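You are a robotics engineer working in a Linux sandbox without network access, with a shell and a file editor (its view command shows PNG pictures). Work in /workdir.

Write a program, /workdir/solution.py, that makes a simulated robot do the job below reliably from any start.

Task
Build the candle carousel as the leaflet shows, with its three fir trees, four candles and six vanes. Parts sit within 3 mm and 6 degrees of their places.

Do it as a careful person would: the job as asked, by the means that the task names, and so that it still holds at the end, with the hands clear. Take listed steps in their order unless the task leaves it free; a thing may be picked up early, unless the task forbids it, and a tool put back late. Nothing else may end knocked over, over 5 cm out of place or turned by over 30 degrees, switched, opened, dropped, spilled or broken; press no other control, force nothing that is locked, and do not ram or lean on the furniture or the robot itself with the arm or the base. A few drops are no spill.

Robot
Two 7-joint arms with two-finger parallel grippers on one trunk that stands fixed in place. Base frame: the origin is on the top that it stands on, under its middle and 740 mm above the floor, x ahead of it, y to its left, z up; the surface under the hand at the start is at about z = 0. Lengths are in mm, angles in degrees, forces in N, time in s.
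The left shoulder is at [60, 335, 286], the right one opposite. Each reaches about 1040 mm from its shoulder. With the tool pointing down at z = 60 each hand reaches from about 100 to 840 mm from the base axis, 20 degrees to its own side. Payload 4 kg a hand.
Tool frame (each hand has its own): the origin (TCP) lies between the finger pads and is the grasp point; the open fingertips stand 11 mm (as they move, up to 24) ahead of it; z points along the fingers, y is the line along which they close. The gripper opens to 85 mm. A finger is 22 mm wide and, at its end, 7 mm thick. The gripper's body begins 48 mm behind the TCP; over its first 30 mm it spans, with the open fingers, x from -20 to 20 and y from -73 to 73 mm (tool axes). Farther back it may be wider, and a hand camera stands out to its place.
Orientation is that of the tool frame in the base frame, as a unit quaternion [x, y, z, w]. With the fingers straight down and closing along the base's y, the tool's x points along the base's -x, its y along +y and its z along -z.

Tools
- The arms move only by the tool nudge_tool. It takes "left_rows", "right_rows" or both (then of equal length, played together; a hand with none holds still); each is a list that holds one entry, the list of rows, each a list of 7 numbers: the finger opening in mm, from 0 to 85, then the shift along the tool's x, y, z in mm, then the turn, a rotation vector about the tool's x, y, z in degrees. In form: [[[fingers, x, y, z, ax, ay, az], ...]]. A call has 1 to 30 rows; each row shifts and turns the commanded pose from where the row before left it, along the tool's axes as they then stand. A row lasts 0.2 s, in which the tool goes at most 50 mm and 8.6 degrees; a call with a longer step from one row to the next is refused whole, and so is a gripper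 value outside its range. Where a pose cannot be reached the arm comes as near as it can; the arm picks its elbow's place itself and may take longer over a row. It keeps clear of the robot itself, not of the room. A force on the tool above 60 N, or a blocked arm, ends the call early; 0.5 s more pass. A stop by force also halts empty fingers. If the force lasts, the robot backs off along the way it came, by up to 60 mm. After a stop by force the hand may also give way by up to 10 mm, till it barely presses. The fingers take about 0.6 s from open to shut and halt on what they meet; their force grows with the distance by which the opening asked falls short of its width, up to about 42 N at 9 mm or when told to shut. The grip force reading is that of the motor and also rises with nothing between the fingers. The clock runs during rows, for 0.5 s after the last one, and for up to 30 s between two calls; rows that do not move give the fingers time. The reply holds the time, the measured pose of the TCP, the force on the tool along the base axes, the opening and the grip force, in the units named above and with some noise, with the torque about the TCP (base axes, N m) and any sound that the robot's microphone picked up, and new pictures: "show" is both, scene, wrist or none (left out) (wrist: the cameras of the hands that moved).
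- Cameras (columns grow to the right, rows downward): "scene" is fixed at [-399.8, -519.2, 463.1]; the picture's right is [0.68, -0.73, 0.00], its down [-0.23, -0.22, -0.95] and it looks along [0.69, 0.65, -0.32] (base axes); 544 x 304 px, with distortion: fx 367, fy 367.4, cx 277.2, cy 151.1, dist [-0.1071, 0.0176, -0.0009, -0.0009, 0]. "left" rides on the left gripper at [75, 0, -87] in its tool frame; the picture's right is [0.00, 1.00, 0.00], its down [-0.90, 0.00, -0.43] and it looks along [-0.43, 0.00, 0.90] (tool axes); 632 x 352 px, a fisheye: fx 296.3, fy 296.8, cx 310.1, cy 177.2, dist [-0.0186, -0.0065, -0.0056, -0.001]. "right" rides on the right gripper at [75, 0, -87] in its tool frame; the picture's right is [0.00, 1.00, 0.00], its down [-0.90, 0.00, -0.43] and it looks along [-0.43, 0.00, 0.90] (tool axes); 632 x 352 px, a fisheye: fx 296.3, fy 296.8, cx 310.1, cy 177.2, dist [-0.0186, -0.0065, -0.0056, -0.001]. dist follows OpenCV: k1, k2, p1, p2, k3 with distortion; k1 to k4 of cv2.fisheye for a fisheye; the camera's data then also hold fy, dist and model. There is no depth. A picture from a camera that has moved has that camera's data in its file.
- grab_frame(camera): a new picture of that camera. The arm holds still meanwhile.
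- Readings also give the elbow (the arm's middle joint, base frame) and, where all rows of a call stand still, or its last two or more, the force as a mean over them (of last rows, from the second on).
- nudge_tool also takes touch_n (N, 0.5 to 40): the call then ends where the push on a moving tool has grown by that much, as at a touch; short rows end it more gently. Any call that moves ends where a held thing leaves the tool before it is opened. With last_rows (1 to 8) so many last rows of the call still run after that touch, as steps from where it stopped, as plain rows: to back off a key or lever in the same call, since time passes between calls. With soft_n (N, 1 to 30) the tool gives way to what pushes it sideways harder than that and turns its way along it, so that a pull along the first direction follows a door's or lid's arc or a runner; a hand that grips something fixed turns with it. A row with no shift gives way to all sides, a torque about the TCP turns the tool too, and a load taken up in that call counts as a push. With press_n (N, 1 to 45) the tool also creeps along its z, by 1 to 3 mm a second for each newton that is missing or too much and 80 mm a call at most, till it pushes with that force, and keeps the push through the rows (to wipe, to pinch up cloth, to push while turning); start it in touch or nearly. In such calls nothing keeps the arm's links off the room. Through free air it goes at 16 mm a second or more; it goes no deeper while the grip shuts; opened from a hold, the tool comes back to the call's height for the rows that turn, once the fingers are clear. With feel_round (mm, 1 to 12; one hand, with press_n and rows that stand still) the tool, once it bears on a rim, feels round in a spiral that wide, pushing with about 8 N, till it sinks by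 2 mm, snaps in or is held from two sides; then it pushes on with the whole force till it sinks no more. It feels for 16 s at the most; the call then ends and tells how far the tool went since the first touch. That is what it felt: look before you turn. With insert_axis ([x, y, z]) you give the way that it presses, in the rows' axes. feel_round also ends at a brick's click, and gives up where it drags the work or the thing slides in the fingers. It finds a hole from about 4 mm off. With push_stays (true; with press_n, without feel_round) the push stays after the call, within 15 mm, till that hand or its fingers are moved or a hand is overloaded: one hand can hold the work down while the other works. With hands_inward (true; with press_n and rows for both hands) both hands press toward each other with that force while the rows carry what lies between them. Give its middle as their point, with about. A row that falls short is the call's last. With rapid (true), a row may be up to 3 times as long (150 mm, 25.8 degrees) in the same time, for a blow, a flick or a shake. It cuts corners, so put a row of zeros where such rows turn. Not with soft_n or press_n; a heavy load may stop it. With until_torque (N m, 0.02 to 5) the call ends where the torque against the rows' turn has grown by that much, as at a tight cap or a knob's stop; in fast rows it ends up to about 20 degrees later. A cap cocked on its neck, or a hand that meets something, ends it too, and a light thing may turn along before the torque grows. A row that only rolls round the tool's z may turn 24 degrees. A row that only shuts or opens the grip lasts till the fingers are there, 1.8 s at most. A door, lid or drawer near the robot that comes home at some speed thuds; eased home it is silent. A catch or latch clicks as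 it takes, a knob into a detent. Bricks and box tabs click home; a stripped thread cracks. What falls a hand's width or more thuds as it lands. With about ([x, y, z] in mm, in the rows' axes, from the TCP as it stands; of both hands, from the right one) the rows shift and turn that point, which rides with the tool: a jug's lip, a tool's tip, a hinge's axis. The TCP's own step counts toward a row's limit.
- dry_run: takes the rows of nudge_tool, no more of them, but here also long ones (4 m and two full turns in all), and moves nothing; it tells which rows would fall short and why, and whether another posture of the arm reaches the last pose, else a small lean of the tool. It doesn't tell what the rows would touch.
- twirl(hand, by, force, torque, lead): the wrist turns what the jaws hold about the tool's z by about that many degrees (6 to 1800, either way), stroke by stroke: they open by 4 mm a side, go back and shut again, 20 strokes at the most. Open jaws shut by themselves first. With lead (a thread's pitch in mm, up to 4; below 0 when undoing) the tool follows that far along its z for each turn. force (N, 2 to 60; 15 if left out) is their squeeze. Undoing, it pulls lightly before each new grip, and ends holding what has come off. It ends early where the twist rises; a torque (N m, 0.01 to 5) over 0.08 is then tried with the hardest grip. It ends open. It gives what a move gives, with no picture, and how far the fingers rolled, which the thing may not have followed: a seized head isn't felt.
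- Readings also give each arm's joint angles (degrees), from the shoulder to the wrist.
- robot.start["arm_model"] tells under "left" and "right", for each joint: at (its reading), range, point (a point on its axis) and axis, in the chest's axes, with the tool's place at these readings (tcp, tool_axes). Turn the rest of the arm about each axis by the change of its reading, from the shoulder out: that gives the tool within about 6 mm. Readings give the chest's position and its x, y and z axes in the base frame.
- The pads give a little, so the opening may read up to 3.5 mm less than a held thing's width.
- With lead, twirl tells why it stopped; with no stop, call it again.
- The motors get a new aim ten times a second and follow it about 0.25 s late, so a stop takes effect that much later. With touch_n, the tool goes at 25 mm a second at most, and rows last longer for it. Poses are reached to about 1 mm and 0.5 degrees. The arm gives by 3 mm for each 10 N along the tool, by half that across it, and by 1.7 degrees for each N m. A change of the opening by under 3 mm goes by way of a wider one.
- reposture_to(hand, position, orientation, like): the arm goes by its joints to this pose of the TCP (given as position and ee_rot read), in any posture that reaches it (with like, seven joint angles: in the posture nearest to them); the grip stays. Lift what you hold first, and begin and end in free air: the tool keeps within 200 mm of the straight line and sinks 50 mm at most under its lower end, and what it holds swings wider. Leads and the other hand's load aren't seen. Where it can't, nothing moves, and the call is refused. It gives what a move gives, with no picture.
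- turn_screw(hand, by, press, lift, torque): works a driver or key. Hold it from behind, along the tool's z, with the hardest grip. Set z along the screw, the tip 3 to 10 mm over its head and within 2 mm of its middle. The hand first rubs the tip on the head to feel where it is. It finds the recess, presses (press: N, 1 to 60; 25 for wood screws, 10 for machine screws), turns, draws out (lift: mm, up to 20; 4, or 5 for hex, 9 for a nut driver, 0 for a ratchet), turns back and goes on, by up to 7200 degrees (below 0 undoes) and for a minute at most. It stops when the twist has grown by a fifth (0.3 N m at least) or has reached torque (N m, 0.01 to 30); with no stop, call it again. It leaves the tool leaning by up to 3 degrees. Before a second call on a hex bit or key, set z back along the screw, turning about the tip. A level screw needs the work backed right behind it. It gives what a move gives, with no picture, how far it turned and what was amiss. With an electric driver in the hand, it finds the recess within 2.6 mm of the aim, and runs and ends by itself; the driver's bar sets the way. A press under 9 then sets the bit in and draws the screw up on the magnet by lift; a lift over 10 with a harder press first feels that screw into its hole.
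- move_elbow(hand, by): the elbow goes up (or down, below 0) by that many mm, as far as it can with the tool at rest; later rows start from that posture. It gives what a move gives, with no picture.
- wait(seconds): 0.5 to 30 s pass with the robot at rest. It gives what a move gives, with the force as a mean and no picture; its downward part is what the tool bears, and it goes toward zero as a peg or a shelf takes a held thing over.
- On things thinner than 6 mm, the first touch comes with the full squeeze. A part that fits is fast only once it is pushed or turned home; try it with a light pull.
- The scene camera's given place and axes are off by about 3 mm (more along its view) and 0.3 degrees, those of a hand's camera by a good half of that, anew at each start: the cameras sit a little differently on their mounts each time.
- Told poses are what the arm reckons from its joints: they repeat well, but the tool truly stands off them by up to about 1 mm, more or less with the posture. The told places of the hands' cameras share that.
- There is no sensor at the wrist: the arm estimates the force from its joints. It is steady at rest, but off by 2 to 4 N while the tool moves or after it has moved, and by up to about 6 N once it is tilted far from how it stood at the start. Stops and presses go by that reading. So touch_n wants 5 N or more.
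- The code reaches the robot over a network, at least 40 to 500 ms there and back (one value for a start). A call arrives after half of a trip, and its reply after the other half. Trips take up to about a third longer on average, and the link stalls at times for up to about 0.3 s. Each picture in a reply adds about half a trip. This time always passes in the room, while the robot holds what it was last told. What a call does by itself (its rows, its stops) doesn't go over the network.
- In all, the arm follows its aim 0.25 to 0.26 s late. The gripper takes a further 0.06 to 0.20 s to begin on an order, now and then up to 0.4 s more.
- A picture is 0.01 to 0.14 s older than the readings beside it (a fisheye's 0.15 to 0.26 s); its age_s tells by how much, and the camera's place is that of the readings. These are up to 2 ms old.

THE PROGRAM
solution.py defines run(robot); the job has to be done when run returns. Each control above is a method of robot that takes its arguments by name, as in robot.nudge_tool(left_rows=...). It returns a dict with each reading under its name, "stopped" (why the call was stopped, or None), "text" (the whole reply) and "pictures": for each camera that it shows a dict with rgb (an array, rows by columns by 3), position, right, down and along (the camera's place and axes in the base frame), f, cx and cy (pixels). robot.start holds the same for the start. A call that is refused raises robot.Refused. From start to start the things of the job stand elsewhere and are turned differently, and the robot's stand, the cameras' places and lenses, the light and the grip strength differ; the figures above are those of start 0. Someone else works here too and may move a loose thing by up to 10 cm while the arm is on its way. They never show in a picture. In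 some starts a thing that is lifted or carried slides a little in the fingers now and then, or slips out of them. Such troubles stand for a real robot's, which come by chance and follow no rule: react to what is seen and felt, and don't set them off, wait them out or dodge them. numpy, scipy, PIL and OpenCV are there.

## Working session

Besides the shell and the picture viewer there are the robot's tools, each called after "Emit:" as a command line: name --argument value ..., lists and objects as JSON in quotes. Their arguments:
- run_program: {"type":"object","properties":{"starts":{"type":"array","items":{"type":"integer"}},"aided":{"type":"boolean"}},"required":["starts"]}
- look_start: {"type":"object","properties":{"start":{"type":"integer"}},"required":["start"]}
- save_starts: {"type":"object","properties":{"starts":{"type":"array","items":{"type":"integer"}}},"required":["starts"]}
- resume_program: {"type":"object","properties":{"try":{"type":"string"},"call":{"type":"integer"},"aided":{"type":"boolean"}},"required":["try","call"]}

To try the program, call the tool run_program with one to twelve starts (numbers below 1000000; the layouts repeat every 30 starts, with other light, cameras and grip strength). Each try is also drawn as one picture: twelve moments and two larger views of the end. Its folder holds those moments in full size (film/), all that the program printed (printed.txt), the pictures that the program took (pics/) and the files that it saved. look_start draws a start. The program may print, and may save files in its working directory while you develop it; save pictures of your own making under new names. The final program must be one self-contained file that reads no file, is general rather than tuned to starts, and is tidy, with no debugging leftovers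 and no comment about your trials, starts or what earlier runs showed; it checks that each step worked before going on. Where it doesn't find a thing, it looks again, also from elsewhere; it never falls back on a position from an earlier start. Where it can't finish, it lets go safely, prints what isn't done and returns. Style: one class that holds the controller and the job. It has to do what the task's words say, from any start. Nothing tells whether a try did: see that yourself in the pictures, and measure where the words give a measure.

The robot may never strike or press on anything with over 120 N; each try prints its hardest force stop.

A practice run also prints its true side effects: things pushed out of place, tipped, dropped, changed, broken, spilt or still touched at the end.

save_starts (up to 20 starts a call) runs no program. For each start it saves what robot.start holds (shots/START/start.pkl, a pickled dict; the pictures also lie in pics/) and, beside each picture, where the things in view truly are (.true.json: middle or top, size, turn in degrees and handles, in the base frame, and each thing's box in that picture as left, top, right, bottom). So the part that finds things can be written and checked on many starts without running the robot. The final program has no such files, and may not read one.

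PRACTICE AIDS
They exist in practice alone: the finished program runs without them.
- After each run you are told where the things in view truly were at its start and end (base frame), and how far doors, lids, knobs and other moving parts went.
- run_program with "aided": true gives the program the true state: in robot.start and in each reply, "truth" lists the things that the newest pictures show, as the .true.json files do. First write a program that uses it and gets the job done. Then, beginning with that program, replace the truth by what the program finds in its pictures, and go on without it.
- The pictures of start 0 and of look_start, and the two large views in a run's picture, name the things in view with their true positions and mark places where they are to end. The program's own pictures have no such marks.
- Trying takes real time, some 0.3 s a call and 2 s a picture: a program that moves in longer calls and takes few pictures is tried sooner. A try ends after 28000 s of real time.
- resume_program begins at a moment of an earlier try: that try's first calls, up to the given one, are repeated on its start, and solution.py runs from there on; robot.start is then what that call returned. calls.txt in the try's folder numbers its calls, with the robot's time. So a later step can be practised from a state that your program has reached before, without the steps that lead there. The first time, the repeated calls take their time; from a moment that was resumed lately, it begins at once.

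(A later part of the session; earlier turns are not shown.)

View /workdir/v/a.png

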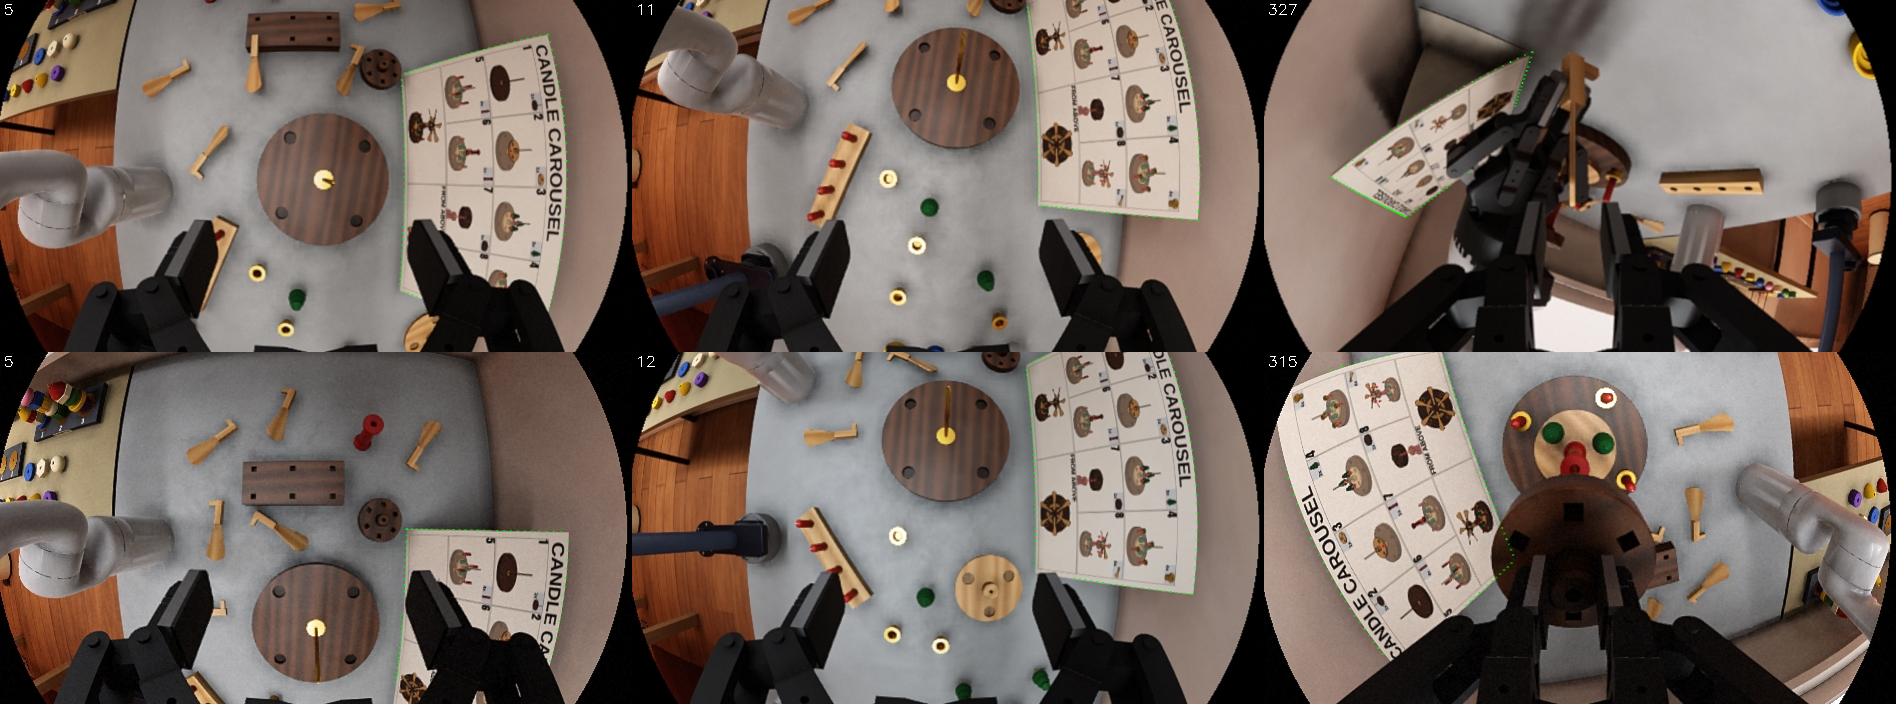

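```bash
cd /workdir && ls && wc -l src/*.py shim.py && cat src/a_geom.py src/b_parts.py
```

```text
body.py
build.sh
cam.py
ed.py
kin0.py
lib0.py
meas.py
mock.py
mockall.sh
mont.py
pics
runs
shim.py
shots
solution.py
src
start0
t1.py
t10.py
t11.py
t12.py
t13.py
t14.py
t15.py
t16.py
t17.py
t18.py
t2.py
t3.py
t4.py
t5.py
t6.py
t7.py
t8.py
t9.py
v
vw.py
  200 src/a_geom.py
   61 src/b_parts.py
  125 src/c_vision.py
   98 src/d_view.py
  136 src/e_find.py
   54 src/f_room.py
   80 src/g_arm.py
   81 src/h_steps.py
  540 src/i_job.py
   57 shim.py
 1432 total
"""Builds the candle carousel with two arms, guided by the two hand cameras.

Every part has a small solid model. Its colour gives a first place, its edges the exact one.
Grips and ways are chosen against a model of the table, and each part is set down by touch.
Lengths are in mm and angles in degrees; a pose is a 4 x 4 matrix in the base frame.
"""
from contextlib import suppress
from functools import lru_cache, partial
from itertools import islice, product
from types import SimpleNamespace as Record

import cv2
import numpy as np
from scipy import ndimage
from scipy.spatial.distance import cdist
from scipy.spatial.transform import Rotation

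# ---------------------------------------------------------------- geometry


def shift(x=0.0, y=0.0, z=0.0):
    pose = np.eye(4)
    pose[:3, 3] = x, y, z
    return pose


def turn(axis, angle):
    i, j = {"x": (1, 2), "y": (2, 0), "z": (0, 1)}[axis]
    cos, sin = np.cos(np.radians(angle)), np.sin(np.radians(angle))
    pose = np.eye(4)
    pose[i, i], pose[i, j], pose[j, i], pose[j, j] = cos, -sin, sin, cos
    return pose


def frame(axes, origin):
    pose = np.eye(4)
    pose[:3, :3], pose[:3, 3] = axes, origin
    return pose


def inverse(pose):
    return frame(pose[:3, :3].T, -pose[:3, :3].T @ pose[:3, 3])


def carry(pose, points):
    return np.asarray(points, float) @ pose[:3, :3].T + pose[:3, 3]


def carry_balls(pose, balls):
    return np.column_stack([carry(pose, balls[:, :3]), balls[:, 3]])


def as_balls(points, radius):
    return np.column_stack([points, np.full(len(points), radius)])


def length(vectors):
    return np.sqrt(np.sum(np.square(vectors), axis=-1))


def unit(vectors):
    return vectors / np.maximum(length(vectors), 1e-9)[..., None]


def wrap(angle, period=360.0):
    return (angle + period / 2) % period - period / 2


def heading(vector):
    return np.degrees(np.arctan2(vector[1], vector[0]))


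def between(a, b):
    return np.degrees(np.arccos(np.clip(a @ b, -1, 1)))


def apart(a, b):
    return length(a[:3, 3] - b[:3, 3])


def twist(a, b):
    """The rotation vector, in the axes of pose a, that turns it into pose b."""
    return Rotation.from_matrix(a[:3, :3].T @ b[:3, :3]).as_rotvec(degrees=True)


def spokes(count, first=0.0):
    angles = np.radians(first + np.arange(count) * 360.0 / count)
    return np.stack([np.cos(angles), np.sin(angles), 0 * angles], -1)


def grid(x, y, z, step):
    return np.stack(np.meshgrid(*(np.arange(low, high + 1e-6, step) for low, high in (x, y, z))), -1).reshape(-1, 3)


def thin_out(points, step):
    return points[np.unique(np.floor(points / step), axis=0, return_index=True)[1]]


UP = np.array([0.0, 0.0, 1.0])
DOWNWARD = turn("x", 180)

# ---------------------------------------------------------------- solid models
# A solid is convex. Each row of its edges holds a point, the edge's direction and the normals
# of the two faces that meet there.


def edge_rows(points, directions, first, second):
    return np.hstack(np.broadcast_arrays(points, directions, first, second))


def edge_line(a, b, first, second, spacing):
    count = max(2, round(length(b - a) / spacing))
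    along = (np.arange(count)[:, None] + 1) / (count + 1)
    return edge_rows(a + along * (b - a), unit(b - a), first, second)


def convex(corners, normals, edges, **more):
    """Besides its faces, a solid has planes that touch its corners, so that they tell distances well."""
    planes = np.vstack([normals, unit(np.array([way for way in product((-1, 0, 1), repeat=3) if any(way)]))])
    limits = (corners @ planes.T).max(0)
    return Record(corners=corners, normals=normals, offsets=limits[:len(normals)], planes=planes, limits=limits,
                  edges=np.vstack(edges), **more)


def clearance(balls, solid):
    """The least distance between a solid and some balls, each given as x, y, z and radius."""
    return ((balls[:, :3] @ solid.planes.T - solid.limits).max(1) - balls[:, 3]).min()


def prism(outline, low, high, pose=np.eye(4), spacing=2.5):
    """A convex outline, given anticlockwise, drawn out along z."""
    bottom = carry(pose, [(x, y, low) for x, y in outline])
    top = carry(pose, [(x, y, high) for x, y in outline])
    up = pose[:3, 2]
    sides = unit(np.cross(np.roll(top, -1, 0) - top, up))
    edges = []
    for i, side in enumerate(sides):
        k = (i + 1) % len(sides)
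        edges += [edge_line(top[i], top[k], up, side, spacing),
                  edge_line(bottom[i], bottom[k], -up, side, spacing),
                  edge_line(bottom[k], top[k], side, sides[k], spacing)]
    return convex(np.vstack([bottom, top]), np.vstack([sides, up, -up]), edges)


def block(x, y, z, pose=np.eye(4), spacing=2.5):
    return prism([(x[0], y[0]), (x[1], y[0]), (x[1], y[1]), (x[0], y[1])], *z, pose, spacing)


def turned(*profile, sides=32):
    """The solids of a part turned about z, from its (radius, height) pairs."""
    out, round_about = spokes(sides), spokes(sides, 90)
    solids = []
    for (r0, z0), (r1, z1) in zip(profile, profile[1:]):
        if z1 <= z0:
            continue
        bottom, top = out * r0 + UP * z0, out * r1 + UP * z1
        before, side, after = (unit(spokes(sides, k * 180 / sides) * (z1 - z0) + UP * (r0 - r1)) for k in (-1, 0, 1))
        edges = [edge_line(*ends, max(2.5, (z1 - z0) / 25)) for ends in zip(bottom, top, before, after)]
        smooth = solids and solids[-1].radius == r0 and between(solids[-1].normals[0], side[0]) < 20
        if smooth:
            solids[-1].edges = solids[-1].edges[:-sides]
        else:
            edges.append(edge_rows(bottom, round_about, -UP, side))
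        edges.append(edge_rows(top, round_about, UP, side))
        solids.append(convex(np.vstack([bottom, top]), np.vstack([side, UP, -UP]), edges, radius=r1))
    return solids


def round_hole(pose, radius, count=24):
    return edge_rows(carry(pose, spokes(count) * radius), spokes(count, 90), UP, UP)


def square_hole(pose, side):
    corners = carry(pose, spokes(4, 45) * side / np.sqrt(2))
    return np.vstack([edge_line(corners[i - 1], corners[i], UP, UP, side / 5) for i in range(4)])


def piece(model, point, reach):
    """The model with only those edges that lie near the point."""
    near = length(model.edges[:, :3] - point) < reach
    return Record(**{**vars(model), "edges": model.edges[near], "is_hole": model.is_hole[near]})


def shape(solids, holes=()):
    """A model: its edges for measuring, a cloud on its skin for keeping clear, a few inner points for finding."""
    edges = np.vstack([solid.edges for solid in solids] + list(holes))
    is_hole = np.arange(len(edges)) >= sum(len(solid.edges) for solid in solids)
    skin = []
    for solid in solids:
        points = grid(*zip(solid.corners.min(0) + 1, solid.corners.max(0)), step=4)
        depth = (solid.offsets - points @ solid.normals.T).min(1)
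        skin.append(points[(depth >= 0) & (depth < 4)])
    skin = np.vstack(skin)
    cloud = np.vstack([thin_out(edges[:, :3], 2.5), skin])
    middle = skin.mean(0)
    return Record(solids=solids, edges=edges, is_hole=is_hole, cloud=cloud, middle=middle,
                  radius=length(cloud - middle).max(), balls=as_balls(thin_out(cloud, 10), 2),
                  inner=skin[(np.arange(30) * 0.618 % 1 * len(skin)).astype(int)])


# ---------------------------------------------------------------- the kit
# A part's origin is the middle of the end that goes in first; its z points up when it is in place.

TABLE, GREEN, RED, BRASS, PALE, DARK, OTHER = range(7)
BLADE = shift(z=21.5) @ turn("x", 35.5)
BLADE_EDGE = [(38, 6.6), (93, 20), (98, 17), (104, 5)]
BASE_HOLES = [shift(*spoke * 92 + UP * 28) for spoke in spokes(4, 45)]
TURNTABLE_HOLES = [shift(*spoke * 43 + UP * 12) for spoke in spokes(3)]
HUB_HOLES = [turn("z", angle) @ shift(28, 0, 22) for angle in range(0, 360, 60)]
VANE_STANDS = [turn("z", angle) @ shift(24, y, 30) for angle in (-90, 90) for y in (-68, 0, 68)]

SHAPES = {
    "base": shape(turned((115, 3), (115, 28), sides=64) + turned((16, 28), (16, 32.5))
                  + turned((2.8, 32.5), (2.8, 221.5), (1.2, 224), sides=16),
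                  [round_hole(hole, 10.5) for hole in BASE_HOLES]),
    "turntable": shape(turned((62, 0), (62, 12), sides=64) + turned((14, 12), (14, 34)),
                       [round_hole(hole, 10.5) for hole in TURNTABLE_HOLES] + [round_hole(shift(z=34), 3.2)]),
    "tree": shape(turned((9.7, 0), (9.7, 16), (16, 16), (16, 24), (11.5, 32), (13, 32), (13, 40), (8.8, 51),
                         (8.8, 60), (1, 69))),
    "socket": shape(turned((9.7, 0), (9.7, 20), (15, 20), (15, 30)), [round_hole(shift(z=30), 8.7)]),
    "candle": shape(turned((6.9, 0), (6.9, 66), (3.5, 70), sides=24)),
    "column": shape(turned((15.8, 0), (15.8, 9), (9.4, 9), (9.4, 30), (10.8, 50), (10.8, 60), (9.4, 80), (9.4, 101),
                           (15.8, 101), (15.8, 110)), [round_hole(shift(z=110), 5.3)]),
    "hub": shape(turned((38.8, 0), (38.8, 22), sides=64) + turned((11, 22), (11, 40), (9, 42)),
                 [square_hole(hole, 8.3) for hole in HUB_HOLES] + [round_hole(shift(z=42), 3.3)]),
    "vane": shape([block((-4, 4), (-4, 4), (0, 15.5)), block((-6, 38), (-6, 6), (15.5, 27.5)),
                   prism([(x, -y) for x, y in BLADE_EDGE] + BLADE_EDGE[::-1], -1.5, 1.5, BLADE)]),
    "candle rack": shape([block((-98, 98), (-22, 22), (0, 26), spacing=5)]),
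    "vane rack": shape([block((-88, 88), (-38, 38), (0, 30), spacing=5)],
                       [square_hole(hole, 9) for hole in VANE_STANDS]),
    "leaflet": shape([prism([(0, 0), (182, 0), (160, 290)], -210, 210, turn("x", 90), spacing=12)]),
}


def kind(name, count, colour, symmetry, usual, fallen=()):
    """The ways to rest, as delivered and after a fall, are given as (roll, pitch, height of the lowest point)."""
    model = SHAPES[name]

    def resting(roll, pitch, height):
        pose = turn("y", pitch) @ turn("x", roll)
        return shift(z=height - carry(pose, model.cloud)[:, 2].min()) @ pose

    return Record(name=name, model=model, count=count, colour=colour, symmetry=symmetry,
                  usual=[resting(*way) for way in usual], fallen=[resting(*way) for way in fallen])


STANDING = (0, 0, 0)
LEAFLET = kind("leaflet", 1, OTHER, 360, [STANDING])
BASE = kind("base", 1, DARK, 90, [STANDING])
VANE_RACK = kind("vane rack", 1, DARK, 180, [STANDING])
CANDLE_RACK = kind("candle rack", 1, PALE, 180, [STANDING])
TURNTABLE = kind("turntable", 1, PALE, 120, [STANDING], [(0, 18, 0), (0, 155, 0), (0, 180, 0)])
HUB = kind("hub", 1, DARK, 60, [STANDING], [(0, 25, 0), (0, 90, 0), (0, 146, 0)])
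COLUMN = kind("column", 1, RED, 0, [STANDING], [(0, 90, 0)])
CANDLE = kind("candle", 4, RED, 0, [(0, 0, 8)], [STANDING, (0, 90, 0), (0, 65, 0)])
TREE = kind("tree", 3, GREEN, 0, [STANDING], [(0, 101, 0)])
SOCKET = kind("socket", 4, BRASS, 0, [STANDING], [(0, 75, 0), (0, 180, 0)])
VANE = kind("vane", 6, PALE, 360, [(-82, -5.1, 0), (0, 3, 15)],
            [(162.3, 0, 0), (124.2, 0, 0), (-48, 7.4, 0), (-40.4, 9.7, 0)])
KINDS = [BASE, VANE_RACK, CANDLE_RACK, TURNTABLE, HUB, COLUMN, CANDLE, TREE, SOCKET, VANE]
```

```bash
cd /workdir && cat src/c_vision.py src/d_view.py
```

```text
# ---------------------------------------------------------------- pictures


def lens(view, angle):
    square = angle * angle
    return 1 + square * (view.dist[0] + square * (view.dist[1] + square * (view.dist[2] + square * view.dist[3])))


def project(view, points):
    local = (points - view.eye) @ view.axes
    aside = np.maximum(np.hypot(local[..., 0], local[..., 1]), 1e-9)
    angle = np.arctan2(aside, local[..., 2])
    return view.centre + view.focal * local[..., :2] * (angle * lens(view, np.minimum(angle, 1.25)) / aside)[..., None]


def sight(view, pixels):
    plane = (np.asarray(pixels, float) - view.centre) / view.focal
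    angle = bent = np.minimum(length(plane), 1.15)
    for _ in range(6):
        angle = bent / lens(view, angle)
    local = np.concatenate([unit(plane) * np.sin(angle)[..., None], np.cos(angle)[..., None]], -1)
    return local @ view.axes.T


def at_height(view, pixels, height):
    rays = sight(view, pixels)
    return view.eye + rays * ((height - view.eye[2]) / np.minimum(rays[..., 2], -1e-3))[..., None]


def sample(image, pixels, smooth=True):
    pixels = np.asarray(pixels, np.float32)
    count = pixels.size // 2
    rows = np.resize(pixels, (count // 256 + 1, 256, 2))
    values = cv2.remap(image, rows, None, cv2.INTER_LINEAR if smooth else cv2.INTER_NEAREST)
    return values.reshape(-1, *image.shape[2:])[:count].reshape(pixels.shape[:-1] + image.shape[2:])


def hidden(view, points, model, pose, margin):
    """Which points the model, grown by the margin, hides from the camera."""
    back = inverse(pose)
    eye = carry(back, view.eye)
    rays = carry(back, points) - eye
    covered = np.zeros(len(points), bool)
    near = length(np.cross(unit(rays), model.middle - eye)) < model.radius + margin
    if near.any():
        for solid in model.solids:
            rate = rays[near] @ solid.normals.T + 1e-12
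            reach = (solid.offsets + margin - solid.normals @ eye) / rate
            covered[near] |= np.where(rate < 0, reach, 0).max(1) < np.minimum(np.where(rate > 0, reach, 1).min(1), 1)
    return covered


def visible_edges(view, model, pose, others):
    """The numbers of the model's edge points that the view shows, and which of them lie on a rim or outline."""
    edges = model.edges
    toward = carry(inverse(pose), view.eye) - edges[:, :3]
    first, second = (toward * edges[:, 6:9]).sum(1) > 0, (toward * edges[:, 9:]).sum(1) > 0
    sharp = model.is_hole | ((edges[:, 6:9] * edges[:, 9:]).sum(1) < 0.5)
    chosen = np.flatnonzero((first != second) | (first & sharp))
    points = carry(pose, edges[chosen, :3])
    inside = sample(view.usable, project(view, points), False) > 0
    chosen, points = chosen[inside], points[inside]
    free = ~hidden(view, points, model, pose, -0.15)
    for other, other_pose in others:
        free &= ~hidden(view, points, other, other_pose, -0.15)
    chosen = chosen[free]
    return chosen, (model.is_hole | (first != second))[chosen]


def find_edges(view, points, directions, reach):
    """Looks across each edge, up to reach pixels to either side: the normals, offsets and contrasts found."""
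    pixels = project(view, points)
    along = unit(project(view, points + 0.1 * directions) - pixels)
    across = along[:, ::-1] * (1, -1)
    steps = np.arange(-2 * reach - 3, 2 * reach + 4) / 2
    line = pixels[:, None] + steps[:, None] * across[:, None]
    colours = sum(sample(view.image, line + k * along[:, None]) for k in (-1, 0, 1)) / 3
    slope = length(ndimage.gaussian_filter1d(colours, 1.3, axis=1, order=1, mode="nearest"))
    left, middle, right = slope[:, 2:-4], slope[:, 3:-3], slope[:, 4:-2]
    merit = np.where((middle >= left) & (middle > right), middle, 0) * np.exp(-(steps[3:-3] / reach) ** 2)
    best = np.arange(len(points)), merit.argmax(1)
    between_steps = (right - left)[best] / np.maximum(2 * (2 * middle - left - right)[best], 1e-6)
    brightness = colours[:, 3:-3].mean(2)[best]
    contrast = np.where(merit[best] > 0, middle[best], 0) / (0.6 + 0.022 * brightness)
    return across, steps[3:-3][best[1]] + np.clip(between_steps, -1, 1) / 2, contrast


def fit(views, model, pose, slack, others=(), axes=np.eye(3), reaches=(6, 4, 2, 2)):
    """Moves the model until its edges lie on those of the views.

    The slack tells how far it may well be off: three shifts along the given axes and three turns about them.
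    Returns the pose and the share of its rims and outline that the views bear out.
    """
    slack = np.maximum(slack, 1e-3) * np.array([1, 1, 1, np.pi / 180, np.pi / 180, np.pi / 180])
    moved, support = np.zeros(6), 0.0
    for reach in reaches:
        middle = carry(pose, model.middle)
        found = []
        for view in views:
            chosen, outline = visible_edges(view, model, pose, others)
            if len(chosen) < 8:
                continue
            points = carry(pose, model.edges[chosen, :3])
            across, offsets, contrast = find_edges(view, points, model.edges[chosen, 3:6] @ pose[:3, :3].T, reach)
            pulls = ((project(view, points[:, None] + 0.1 * np.eye(3)) - project(view, points)[:, None])
                     * across[:, None]).sum(2) * 10
            rates = np.hstack([pulls @ axes, np.cross(points - middle, pulls) @ axes])
            found.append((rates, offsets, contrast, outline))
        if not found:
            return pose, 0.0
        rates, offsets, contrast, outline = map(np.concatenate, zip(*found))
        trust = np.clip(contrast / 3, 0, 1) ** 2 * np.where(outline, 1.0, 0.5)
        step = np.zeros(6)
        for scale in (reach, reach / 2, reach / 4, reach / 4):
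            weights = 2 * trust / (1 + ((offsets - rates @ step) / scale) ** 2) ** 2
            step = np.linalg.solve((rates.T * weights) @ rates + np.diag(slack ** -2),
                                   (rates.T * weights) @ offsets - moved / slack ** 2)
        moved += step
        spin = Rotation.from_rotvec(axes @ step[3:]).as_matrix()
        pose = frame(spin, middle + axes @ step[:3] - spin @ middle) @ pose
        agrees = (np.abs(offsets - rates @ step) < 0.9) & (contrast > 1)
        support = agrees[outline].sum() / max(outline.sum(), 12)
    return pose, support

MOUNT = shift(75, 0, -87) @ turn("y", -25.5) @ turn("z", 90)
PAD_EDGES = [((9.5, 42.5, 9.5), (-10.4, 42.5, 9.5)), ((-10.4, 42.5, 9.5), (-10.4, 42.5, -28)),
             ((9.5, 42.5, 9.5), (9.5, 50.5, 9.5)), ((9.5, 45.3, 9.5), (9.5, 45.3, -28))]


def finger(gap):
    """How far the fingertips stand ahead of the TCP, and the (y, z) of a finger's three outer joints."""
    swing = np.arcsin((gap / 2 - 5.5) / 57.5)
    tip = 57.5 * np.cos(swing) - 33
    crank = np.radians(33.3) - swing
    return tip, np.array([(gap / 2 + 7.7, tip - 44.5), (gap / 2 + 25.7, tip - 51),
                          (30.6 + 31.7 * np.cos(crank), -83.5 + 31.7 * np.sin(crank))])


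def fill(view, mask, clouds, corner=(0, 0), value=1):
    """Paints the outline of each cloud of points into the mask."""
    for cloud in clouds:
        pixels = np.round((project(view, cloud) - corner) * 8).astype(np.int32)
        cv2.fillConvexPoly(mask, cv2.convexHull(pixels), value, cv2.LINE_8, 3)
    return mask


def beside_fingers(view, gap):
    """The part of a hand camera's picture that the lens lights and the hand does not hide."""
    height, width = view.image.shape[:2]
    usable = cv2.circle(np.zeros((height, width), np.uint8), (width // 2, height // 2), int(0.475 * width), 1, -1)
    usable[:3] = usable[-20:] = 0
    tip, (inner, outer, crank) = finger(gap)
    half = gap / 2
    pieces = [(11, [(half - 0.5, tip + 0.5), (half + 9, tip + 0.5), (half + 13, tip - 10), (half + 14, tip - 38),
                    (half - 0.5, tip - 38)]),
              (14, [(half + 8, tip - 36), (half + 15, tip - 37), outer + (5, 4), crank + (7, 0), (half, -70)]),
              (20.5, [inner + (-6, 4), inner + (0, 7), inner + (7, 2), (25, -75), (7, -72)])]
    return fill(view, usable, [carry(view.tool, [(x, side * y, z) for x in (-wide, 0, wide) for y, z in outline])
                               for wide, outline in pieces for side in (1, -1)], value=0)


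def colours(image, usable):
    """Sorts the pixels by material. The grey table, the least warm of the large areas, serves as white."""
    level = np.log(cv2.GaussianBlur(image, (0, 0), 0.8) + 4)
    tint = level[..., :2] - level[..., 1:]
    greyish = (usable > 0) & (np.abs(tint).max(2) < 0.25) & (level[..., 1] > np.log(45))
    white, bright = np.zeros(2, np.float32), np.median(level)
    if greyish.sum() > 500:
        tints, levels = tint[greyish][::7], level[..., 1][greyish][::7]
        near = tints.sum(1) <= np.percentile(tints.sum(1), 30)
        for _ in range(3):
            white, bright = np.median(tints[near], 0), np.median(levels[near])
            near = length(tints - white) <= max(0.04, length(tints - white).min())
    red, yellow = np.moveaxis(tint - white, 2, 0)
    shade = level[..., 1] - bright
    grey = np.hypot(red, yellow) < 0.08 - 0.16 * np.minimum(shade, 0)

    def with_fringe(patch):
        return (cv2.blur(patch.astype(np.float32), (3, 3)) > 0.25) & ~grey | patch & (shade > 0)

    rules = {GREEN: with_fringe((red < -0.25) & (yellow > 0.1)),
             RED: with_fringe(red > 0.25 + 0.7 * np.maximum(yellow, 0) - 0.15 * np.minimum(shade, -0.3)),
             BRASS: with_fringe((yellow > 0.16) & (yellow > 0.08 + 1.85 * red)
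                                | (shade > 0.35) & (red < 0.05) & (yellow > 0.05)),
             PALE: (yellow > 0.16) & (yellow > 0.98 * red) & (shade > -1.5),
             DARK: (red > 0.04 - 0.12 * shade) & (shade < -0.15) | (shade < -1.6),
             TABLE: grey}
    return np.select(list(rules.values()), list(rules), OTHER).astype(np.uint8), red + 0.1 * shade


def make_view(picture, position, gap, offset, balls=np.zeros((0, 4))):
    """A hand camera's picture with all that is needed to measure in it, taken with the TCP at this position.

    The offset corrects the camera's mount, and the balls cover what else of the robot may be in sight.
    """
    left, _, right = np.linalg.svd(np.array([picture["right"], picture["down"], picture["along"]], float).T)
    tool = frame(left @ right @ MOUNT[:3, :3].T, position)
    view = Record(image=np.asarray(picture["rgb"], np.float32), tool=tool, axes=left @ right,
                  eye=carry(tool, MOUNT[:3, 3] + offset), centre=np.array([picture["cx"], picture["cy"]]) - 0.5,
                  focal=np.array([picture["f"], picture["fy"]]), dist=picture["dist"])
    view.usable = beside_fingers(view, gap)
    for ball in balls:
        ray = unit(ball[:3] - view.eye)
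        if between(ray, view.axes[:, 2]) < 75:
            rim = unit(np.cross(spokes(12) @ view.axes.T, ray))
            fill(view, view.usable, [ball[:3] + (ball[3] + 2) * rim], value=0)
    view.colours, view.warmth = colours(view.image, view.usable)
    return view


def mount_offset(picture):
    """How far a hand camera sits from its told place, from where its picture shows the open pads."""
    edges = np.vstack([edge_line(*np.multiply(ends, (1, side, 1)), -UP, -UP, spacing)
                       for ends, spacing in zip(PAD_EDGES, (1.4, 1.6, 0.8, 3.1)) for side in (1, -1)])
    pads = Record(solids=[], edges=edges, is_hole=np.ones(len(edges), bool), middle=np.zeros(3), radius=0)
    view = make_view(picture, np.zeros(3), 85, np.zeros(3))
    view.eye, view.axes, view.usable = MOUNT[:3, 3], MOUNT[:3, :3], np.ones_like(view.usable)
    fits = [fit([view], pads, shift(*start), (3, 3, 3, 0, 0, 0), reaches=(12, 8, 5, 3, 2, 2))
            for start in [(0, 0, 0), *product((-2, 2), (-1.5, 1.5), (-2, 2))]]
    return -max(fits, key=lambda result: result[1])[0][:3, 3]
```

```bash
cd /workdir && cat src/e_find.py src/f_room.py
```

```text
# ---------------------------------------------------------------- finding things

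LEVEL = (6, 6, 0.7, 0, 0, 10)


def silhouette(view, model, pose):
    mask = np.zeros(view.usable.shape, np.uint8)
    if between(unit(carry(pose, model.middle) - view.eye), view.axes[:, 2]) > 75:
        return mask
    return fill(view, mask, [carry(pose, solid.corners) for solid in model.solids])


def new_thing(kind, pose, merit):
    return Record(kind=kind, pose=pose, merit=merit, seat=None, failures=[])


def solids_of(things):
    return [(thing.kind.model, thing.pose) for thing in things]


def unexplained(view, things):
    """The usable pixels, less those that show one of the things."""
    free = view.usable > 0
    for thing in things:
        outline = cv2.dilate(silhouette(view, thing.kind.model, thing.pose), np.ones((5, 5), np.uint8))
        free &= (outline == 0) | (view.colours != thing.kind.colour)
    return free


def likeness(views, frees, kind, pose):
    """From 0 to 1: how well the patches of the kind's colour match its outline at this pose."""
    counts = np.array([0, 30, 0, 10.0])
    for view, free in zip(views, frees):
        outline = silhouette(view, kind.model, pose)
        inside = outline > 0
        around = cv2.dilate(outline, np.ones((11, 11), np.uint8)) > cv2.dilate(outline, np.ones((5, 5), np.uint8))
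        coloured = free & (view.colours == kind.colour)
        counts += [np.count_nonzero(inside & coloured),
                   0.8 * np.count_nonzero(inside & free) + 0.2 * np.count_nonzero(view.usable[inside]),
                   np.count_nonzero(around & coloured), np.count_nonzero(around & free)]
    hits, area, spills, ring = counts
    return hits / area * (1 - spills / ring) ** 2


def spin(pose, angle):
    return pose @ turn("z", angle)


def is_upright(pose):
    return pose[2, 2] > 0.98


def hole_turn(views, kind, pose, others):
    """Turns a disc about its axis to where the pictures show the rims of its holes."""
    rims = kind.model.edges[kind.model.is_hole]
    angles = np.arange(-kind.symmetry / 2, kind.symmetry / 2, 120 / length(rims[:, :2]).max())
    merits = -np.abs(angles) / 5
    points = np.vstack([carry(spin(pose, angle), rims[:, :3]) for angle in angles])
    directions = np.vstack([rims[:, 3:6] @ spin(pose, angle)[:3, :3].T for angle in angles])
    for view in views:
        _, offsets, contrast = find_edges(view, points, directions, 3)
        shown = sample(view.usable, project(view, points), False) > 0
        for other, other_pose in others:
            shown &= ~hidden(view, points, other, other_pose, 0)
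        merits += (shown * (np.minimum(contrast, 4) * np.exp(-offsets ** 2 / 4) - 1)).reshape(len(angles), -1).sum(1)
    return spin(pose, angles[merits.argmax()])


def settle(views, kind, pose, others, slack=LEVEL, reach=6):
    """Fits a thing that rests somewhere near this pose; returns the pose and the support of its edges."""
    reaches = (reach, reach, 4, 2, 2)
    if is_upright(pose) and kind.symmetry < 180:
        pose, support = fit(views, kind.model, pose, (*slack[:5], 0), others, reaches=reaches)
        if not kind.symmetry:
            return pose, support
        pose, reaches = hole_turn(views, kind, pose, others), (3, 2)
    return fit(views, kind.model, pose, slack, others, reaches=reaches)


def first_guesses(views, frees, kind, rest, places, count):
    """The places and turns at which most of the kind's inner points fall on its colour, and few around it."""
    model = kind.model
    rest = shift(*-carry(rest, model.middle)[:2]) @ rest
    signs = [cv2.GaussianBlur(np.where(free, view.colours == kind.colour, 0.25).astype(np.float32), (0, 0), 1.5)
             for view, free in zip(views, frees)]
    middles = [project(view, places + carry(rest, model.middle)) for view in views]
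    seen = np.array([sample(view.usable, pixels, False) for view, pixels in zip(views, middles)])
    weights = seen / np.array([length(places - view.eye) ** 2 for view in views])
    weights /= weights.sum(0) + 1e-12
    likely = sum(weight * sample(cv2.dilate(sign, np.ones((7, 7), np.uint8)), pixels)
                 for weight, sign, pixels in zip(weights, signs, middles)) > 0.5
    places, weights = places[likely], weights[:, likely]
    is_round = abs(rest[2, 2]) > 0.98 and kind.symmetry < 180
    poses = [turn("z", angle) @ rest for angle in ([0] if is_round else range(0, 360, 10))]
    outward = spokes(12) @ rest[:3, :3]
    probes = np.vstack([model.inner, model.cloud[(model.cloud @ outward.T).argmax(0)] + 9 * outward])
    worth = np.repeat([1 / len(model.inner), -0.6 / len(outward)], [len(model.inner), len(outward)])
    merits = np.zeros((len(places), len(poses)))
    for (view, sign, weight), (number, pose) in product(zip(views, signs, weights), enumerate(poses)):
        counts = weight > 0
        pixels = project(view, places[counts, None] + carry(pose, probes))
        merits[counts, number] += weight[counts] * (sample(sign, pixels) @ worth)
    guesses = []
    while len(guesses) < count and merits.size and merits.max() > 0.3:
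        place, number = np.unravel_index(merits.argmax(), merits.shape)
        guesses.append(shift(*places[place]) @ poses[number])
        alike = np.abs(wrap((np.arange(len(poses)) - number) * 10)) < 90
        merits[np.ix_(length(places - places[place]) < 0.5 * model.radius, alike)] = 0
    return guesses


def buried(model, pose, things):
    """Whether the model would lie inside one of the things for the most part."""
    for thing in things:
        points = carry(inverse(thing.pose) @ pose, model.inner)
        if any((points @ solid.normals.T < solid.offsets).all(1).mean() > 0.45 for solid in thing.kind.model.solids):
            return True
    return False


def search(views, kind, rests, places, known, count, slack=LEVEL):
    """Finds up to so many things of a kind, apart from the known ones, that rest in these ways on these places."""
    frees = [unexplained(view, known) for view in views]
    candidates = [settle(views, kind, pose, solids_of(known), slack)
                  for rest in rests for pose in first_guesses(views, frees, kind, rest, places, 4 * count + 12)
                  if not buried(kind.model, pose, known) and likeness(views, frees, kind, pose) > 0.25]
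    found = []
    while candidates and len(found) < count:
        merits = [support * likeness(views, frees, kind, pose) for pose, support in candidates]
        if max(merits) < 0.1:
            break
        found.append(new_thing(kind, candidates.pop(np.argmax(merits))[0], max(merits)))
        frees = [free & unexplained(view, found[-1:]) for view, free in zip(views, frees)]
    return found


# ---------------------------------------------------------------- the room

WORKPLACE = 1085
ROBOT_FEET = [block((-130, 75), (-52, 52), (0, 115)), block((-300, 20), (-25, 25), (0, 800)),
              *(prism(spokes(16)[:, :2] * radius, low, high, shift(60, y))
                for y in (-330, 330) for radius, low, high in ((50, 0, 240), (78, 225, 345)))]


def surroundings(back, side):
    """The table, the walls at its corner, the window's sill and frame, and the kit of the next workplace."""
    far = 2000
    return [block(*extent, spacing=far) for extent in (
        ((-far, far), (-far, far), (-far, 0)),
        ((back, far), (-far, far), (0, far)), ((-far, far), (side, far), (0, far)),
        ((-far, back - 300), (side - 95, far), (200, 260)), ((-far, back - 340), (side - 42, far), (250, far)),
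        ((back - 620, back - 185), (-far, side - WORKPLACE), (0, 140)))]


def warmer_beyond(views, places, direction):
    """From 0 to 1 for each place: how clearly the grey table gives way to something warmer there. Unseen is nan."""
    probes = places[..., None, :] + np.array([-12, -8, -4, 4, 8, 12])[:, None] * direction
    total, weights = 0, 0
    for view in views:
        pixels = project(view, probes)
        warmth = sample(view.warmth, pixels)
        weight = sample(view.usable, pixels, False).min(-1) / length(places - view.eye) ** 4
        total = total + weight * np.tanh((warmth[..., 3:].mean(-1) - warmth[..., :3].mean(-1)) / 0.07)
        weights = weights + weight
    return total / np.where(weights > 0, weights, np.nan)


def find_wall(views, axis, across, along):
    """Where the foot of the wall runs that bounds this axis; None if the views show no such wall."""
    offsets = np.arange(*across, 3.0)
    places = offsets[:, None, None] * np.eye(3)[axis] + np.arange(*along, 10.0)[:, None] * np.eye(3)[1 - axis]
    steps = warmer_beyond(views, places, np.eye(3)[axis])
    merits = np.nansum(steps, 1) / (np.isfinite(steps).sum(1) + 10)
    return offsets[merits.argmax()] if merits.max() > 0.45 else None


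def find_leaflets(views, back, side):
    """The leaflets that stand along the back wall."""
    xs, ys = np.arange(back - 320, back - 100, 3.0), np.arange(side - 1800, side, 6.0)
    places = xs[:, None, None] * np.eye(3)[0] + ys[:, None] * np.eye(3)[1]
    merits = ndimage.uniform_filter1d(np.nan_to_num(warmer_beyond(views, places, np.eye(3)[0])), 70, mode="constant")
    leaflets = []
    while merits.max() > 0.5:
        row, column = np.unravel_index(merits.argmax(), merits.shape)
        pose, merit = fit(views, LEAFLET.model, shift(xs[row], ys[column]), (3, 15, 0, 0, 0, 1), reaches=(10, 8, 6, 4))
        leaflets.append(new_thing(LEAFLET, pose, merit))
        merits[:, np.abs(ys - ys[column]) < 400] = 0
    return leaflets
```

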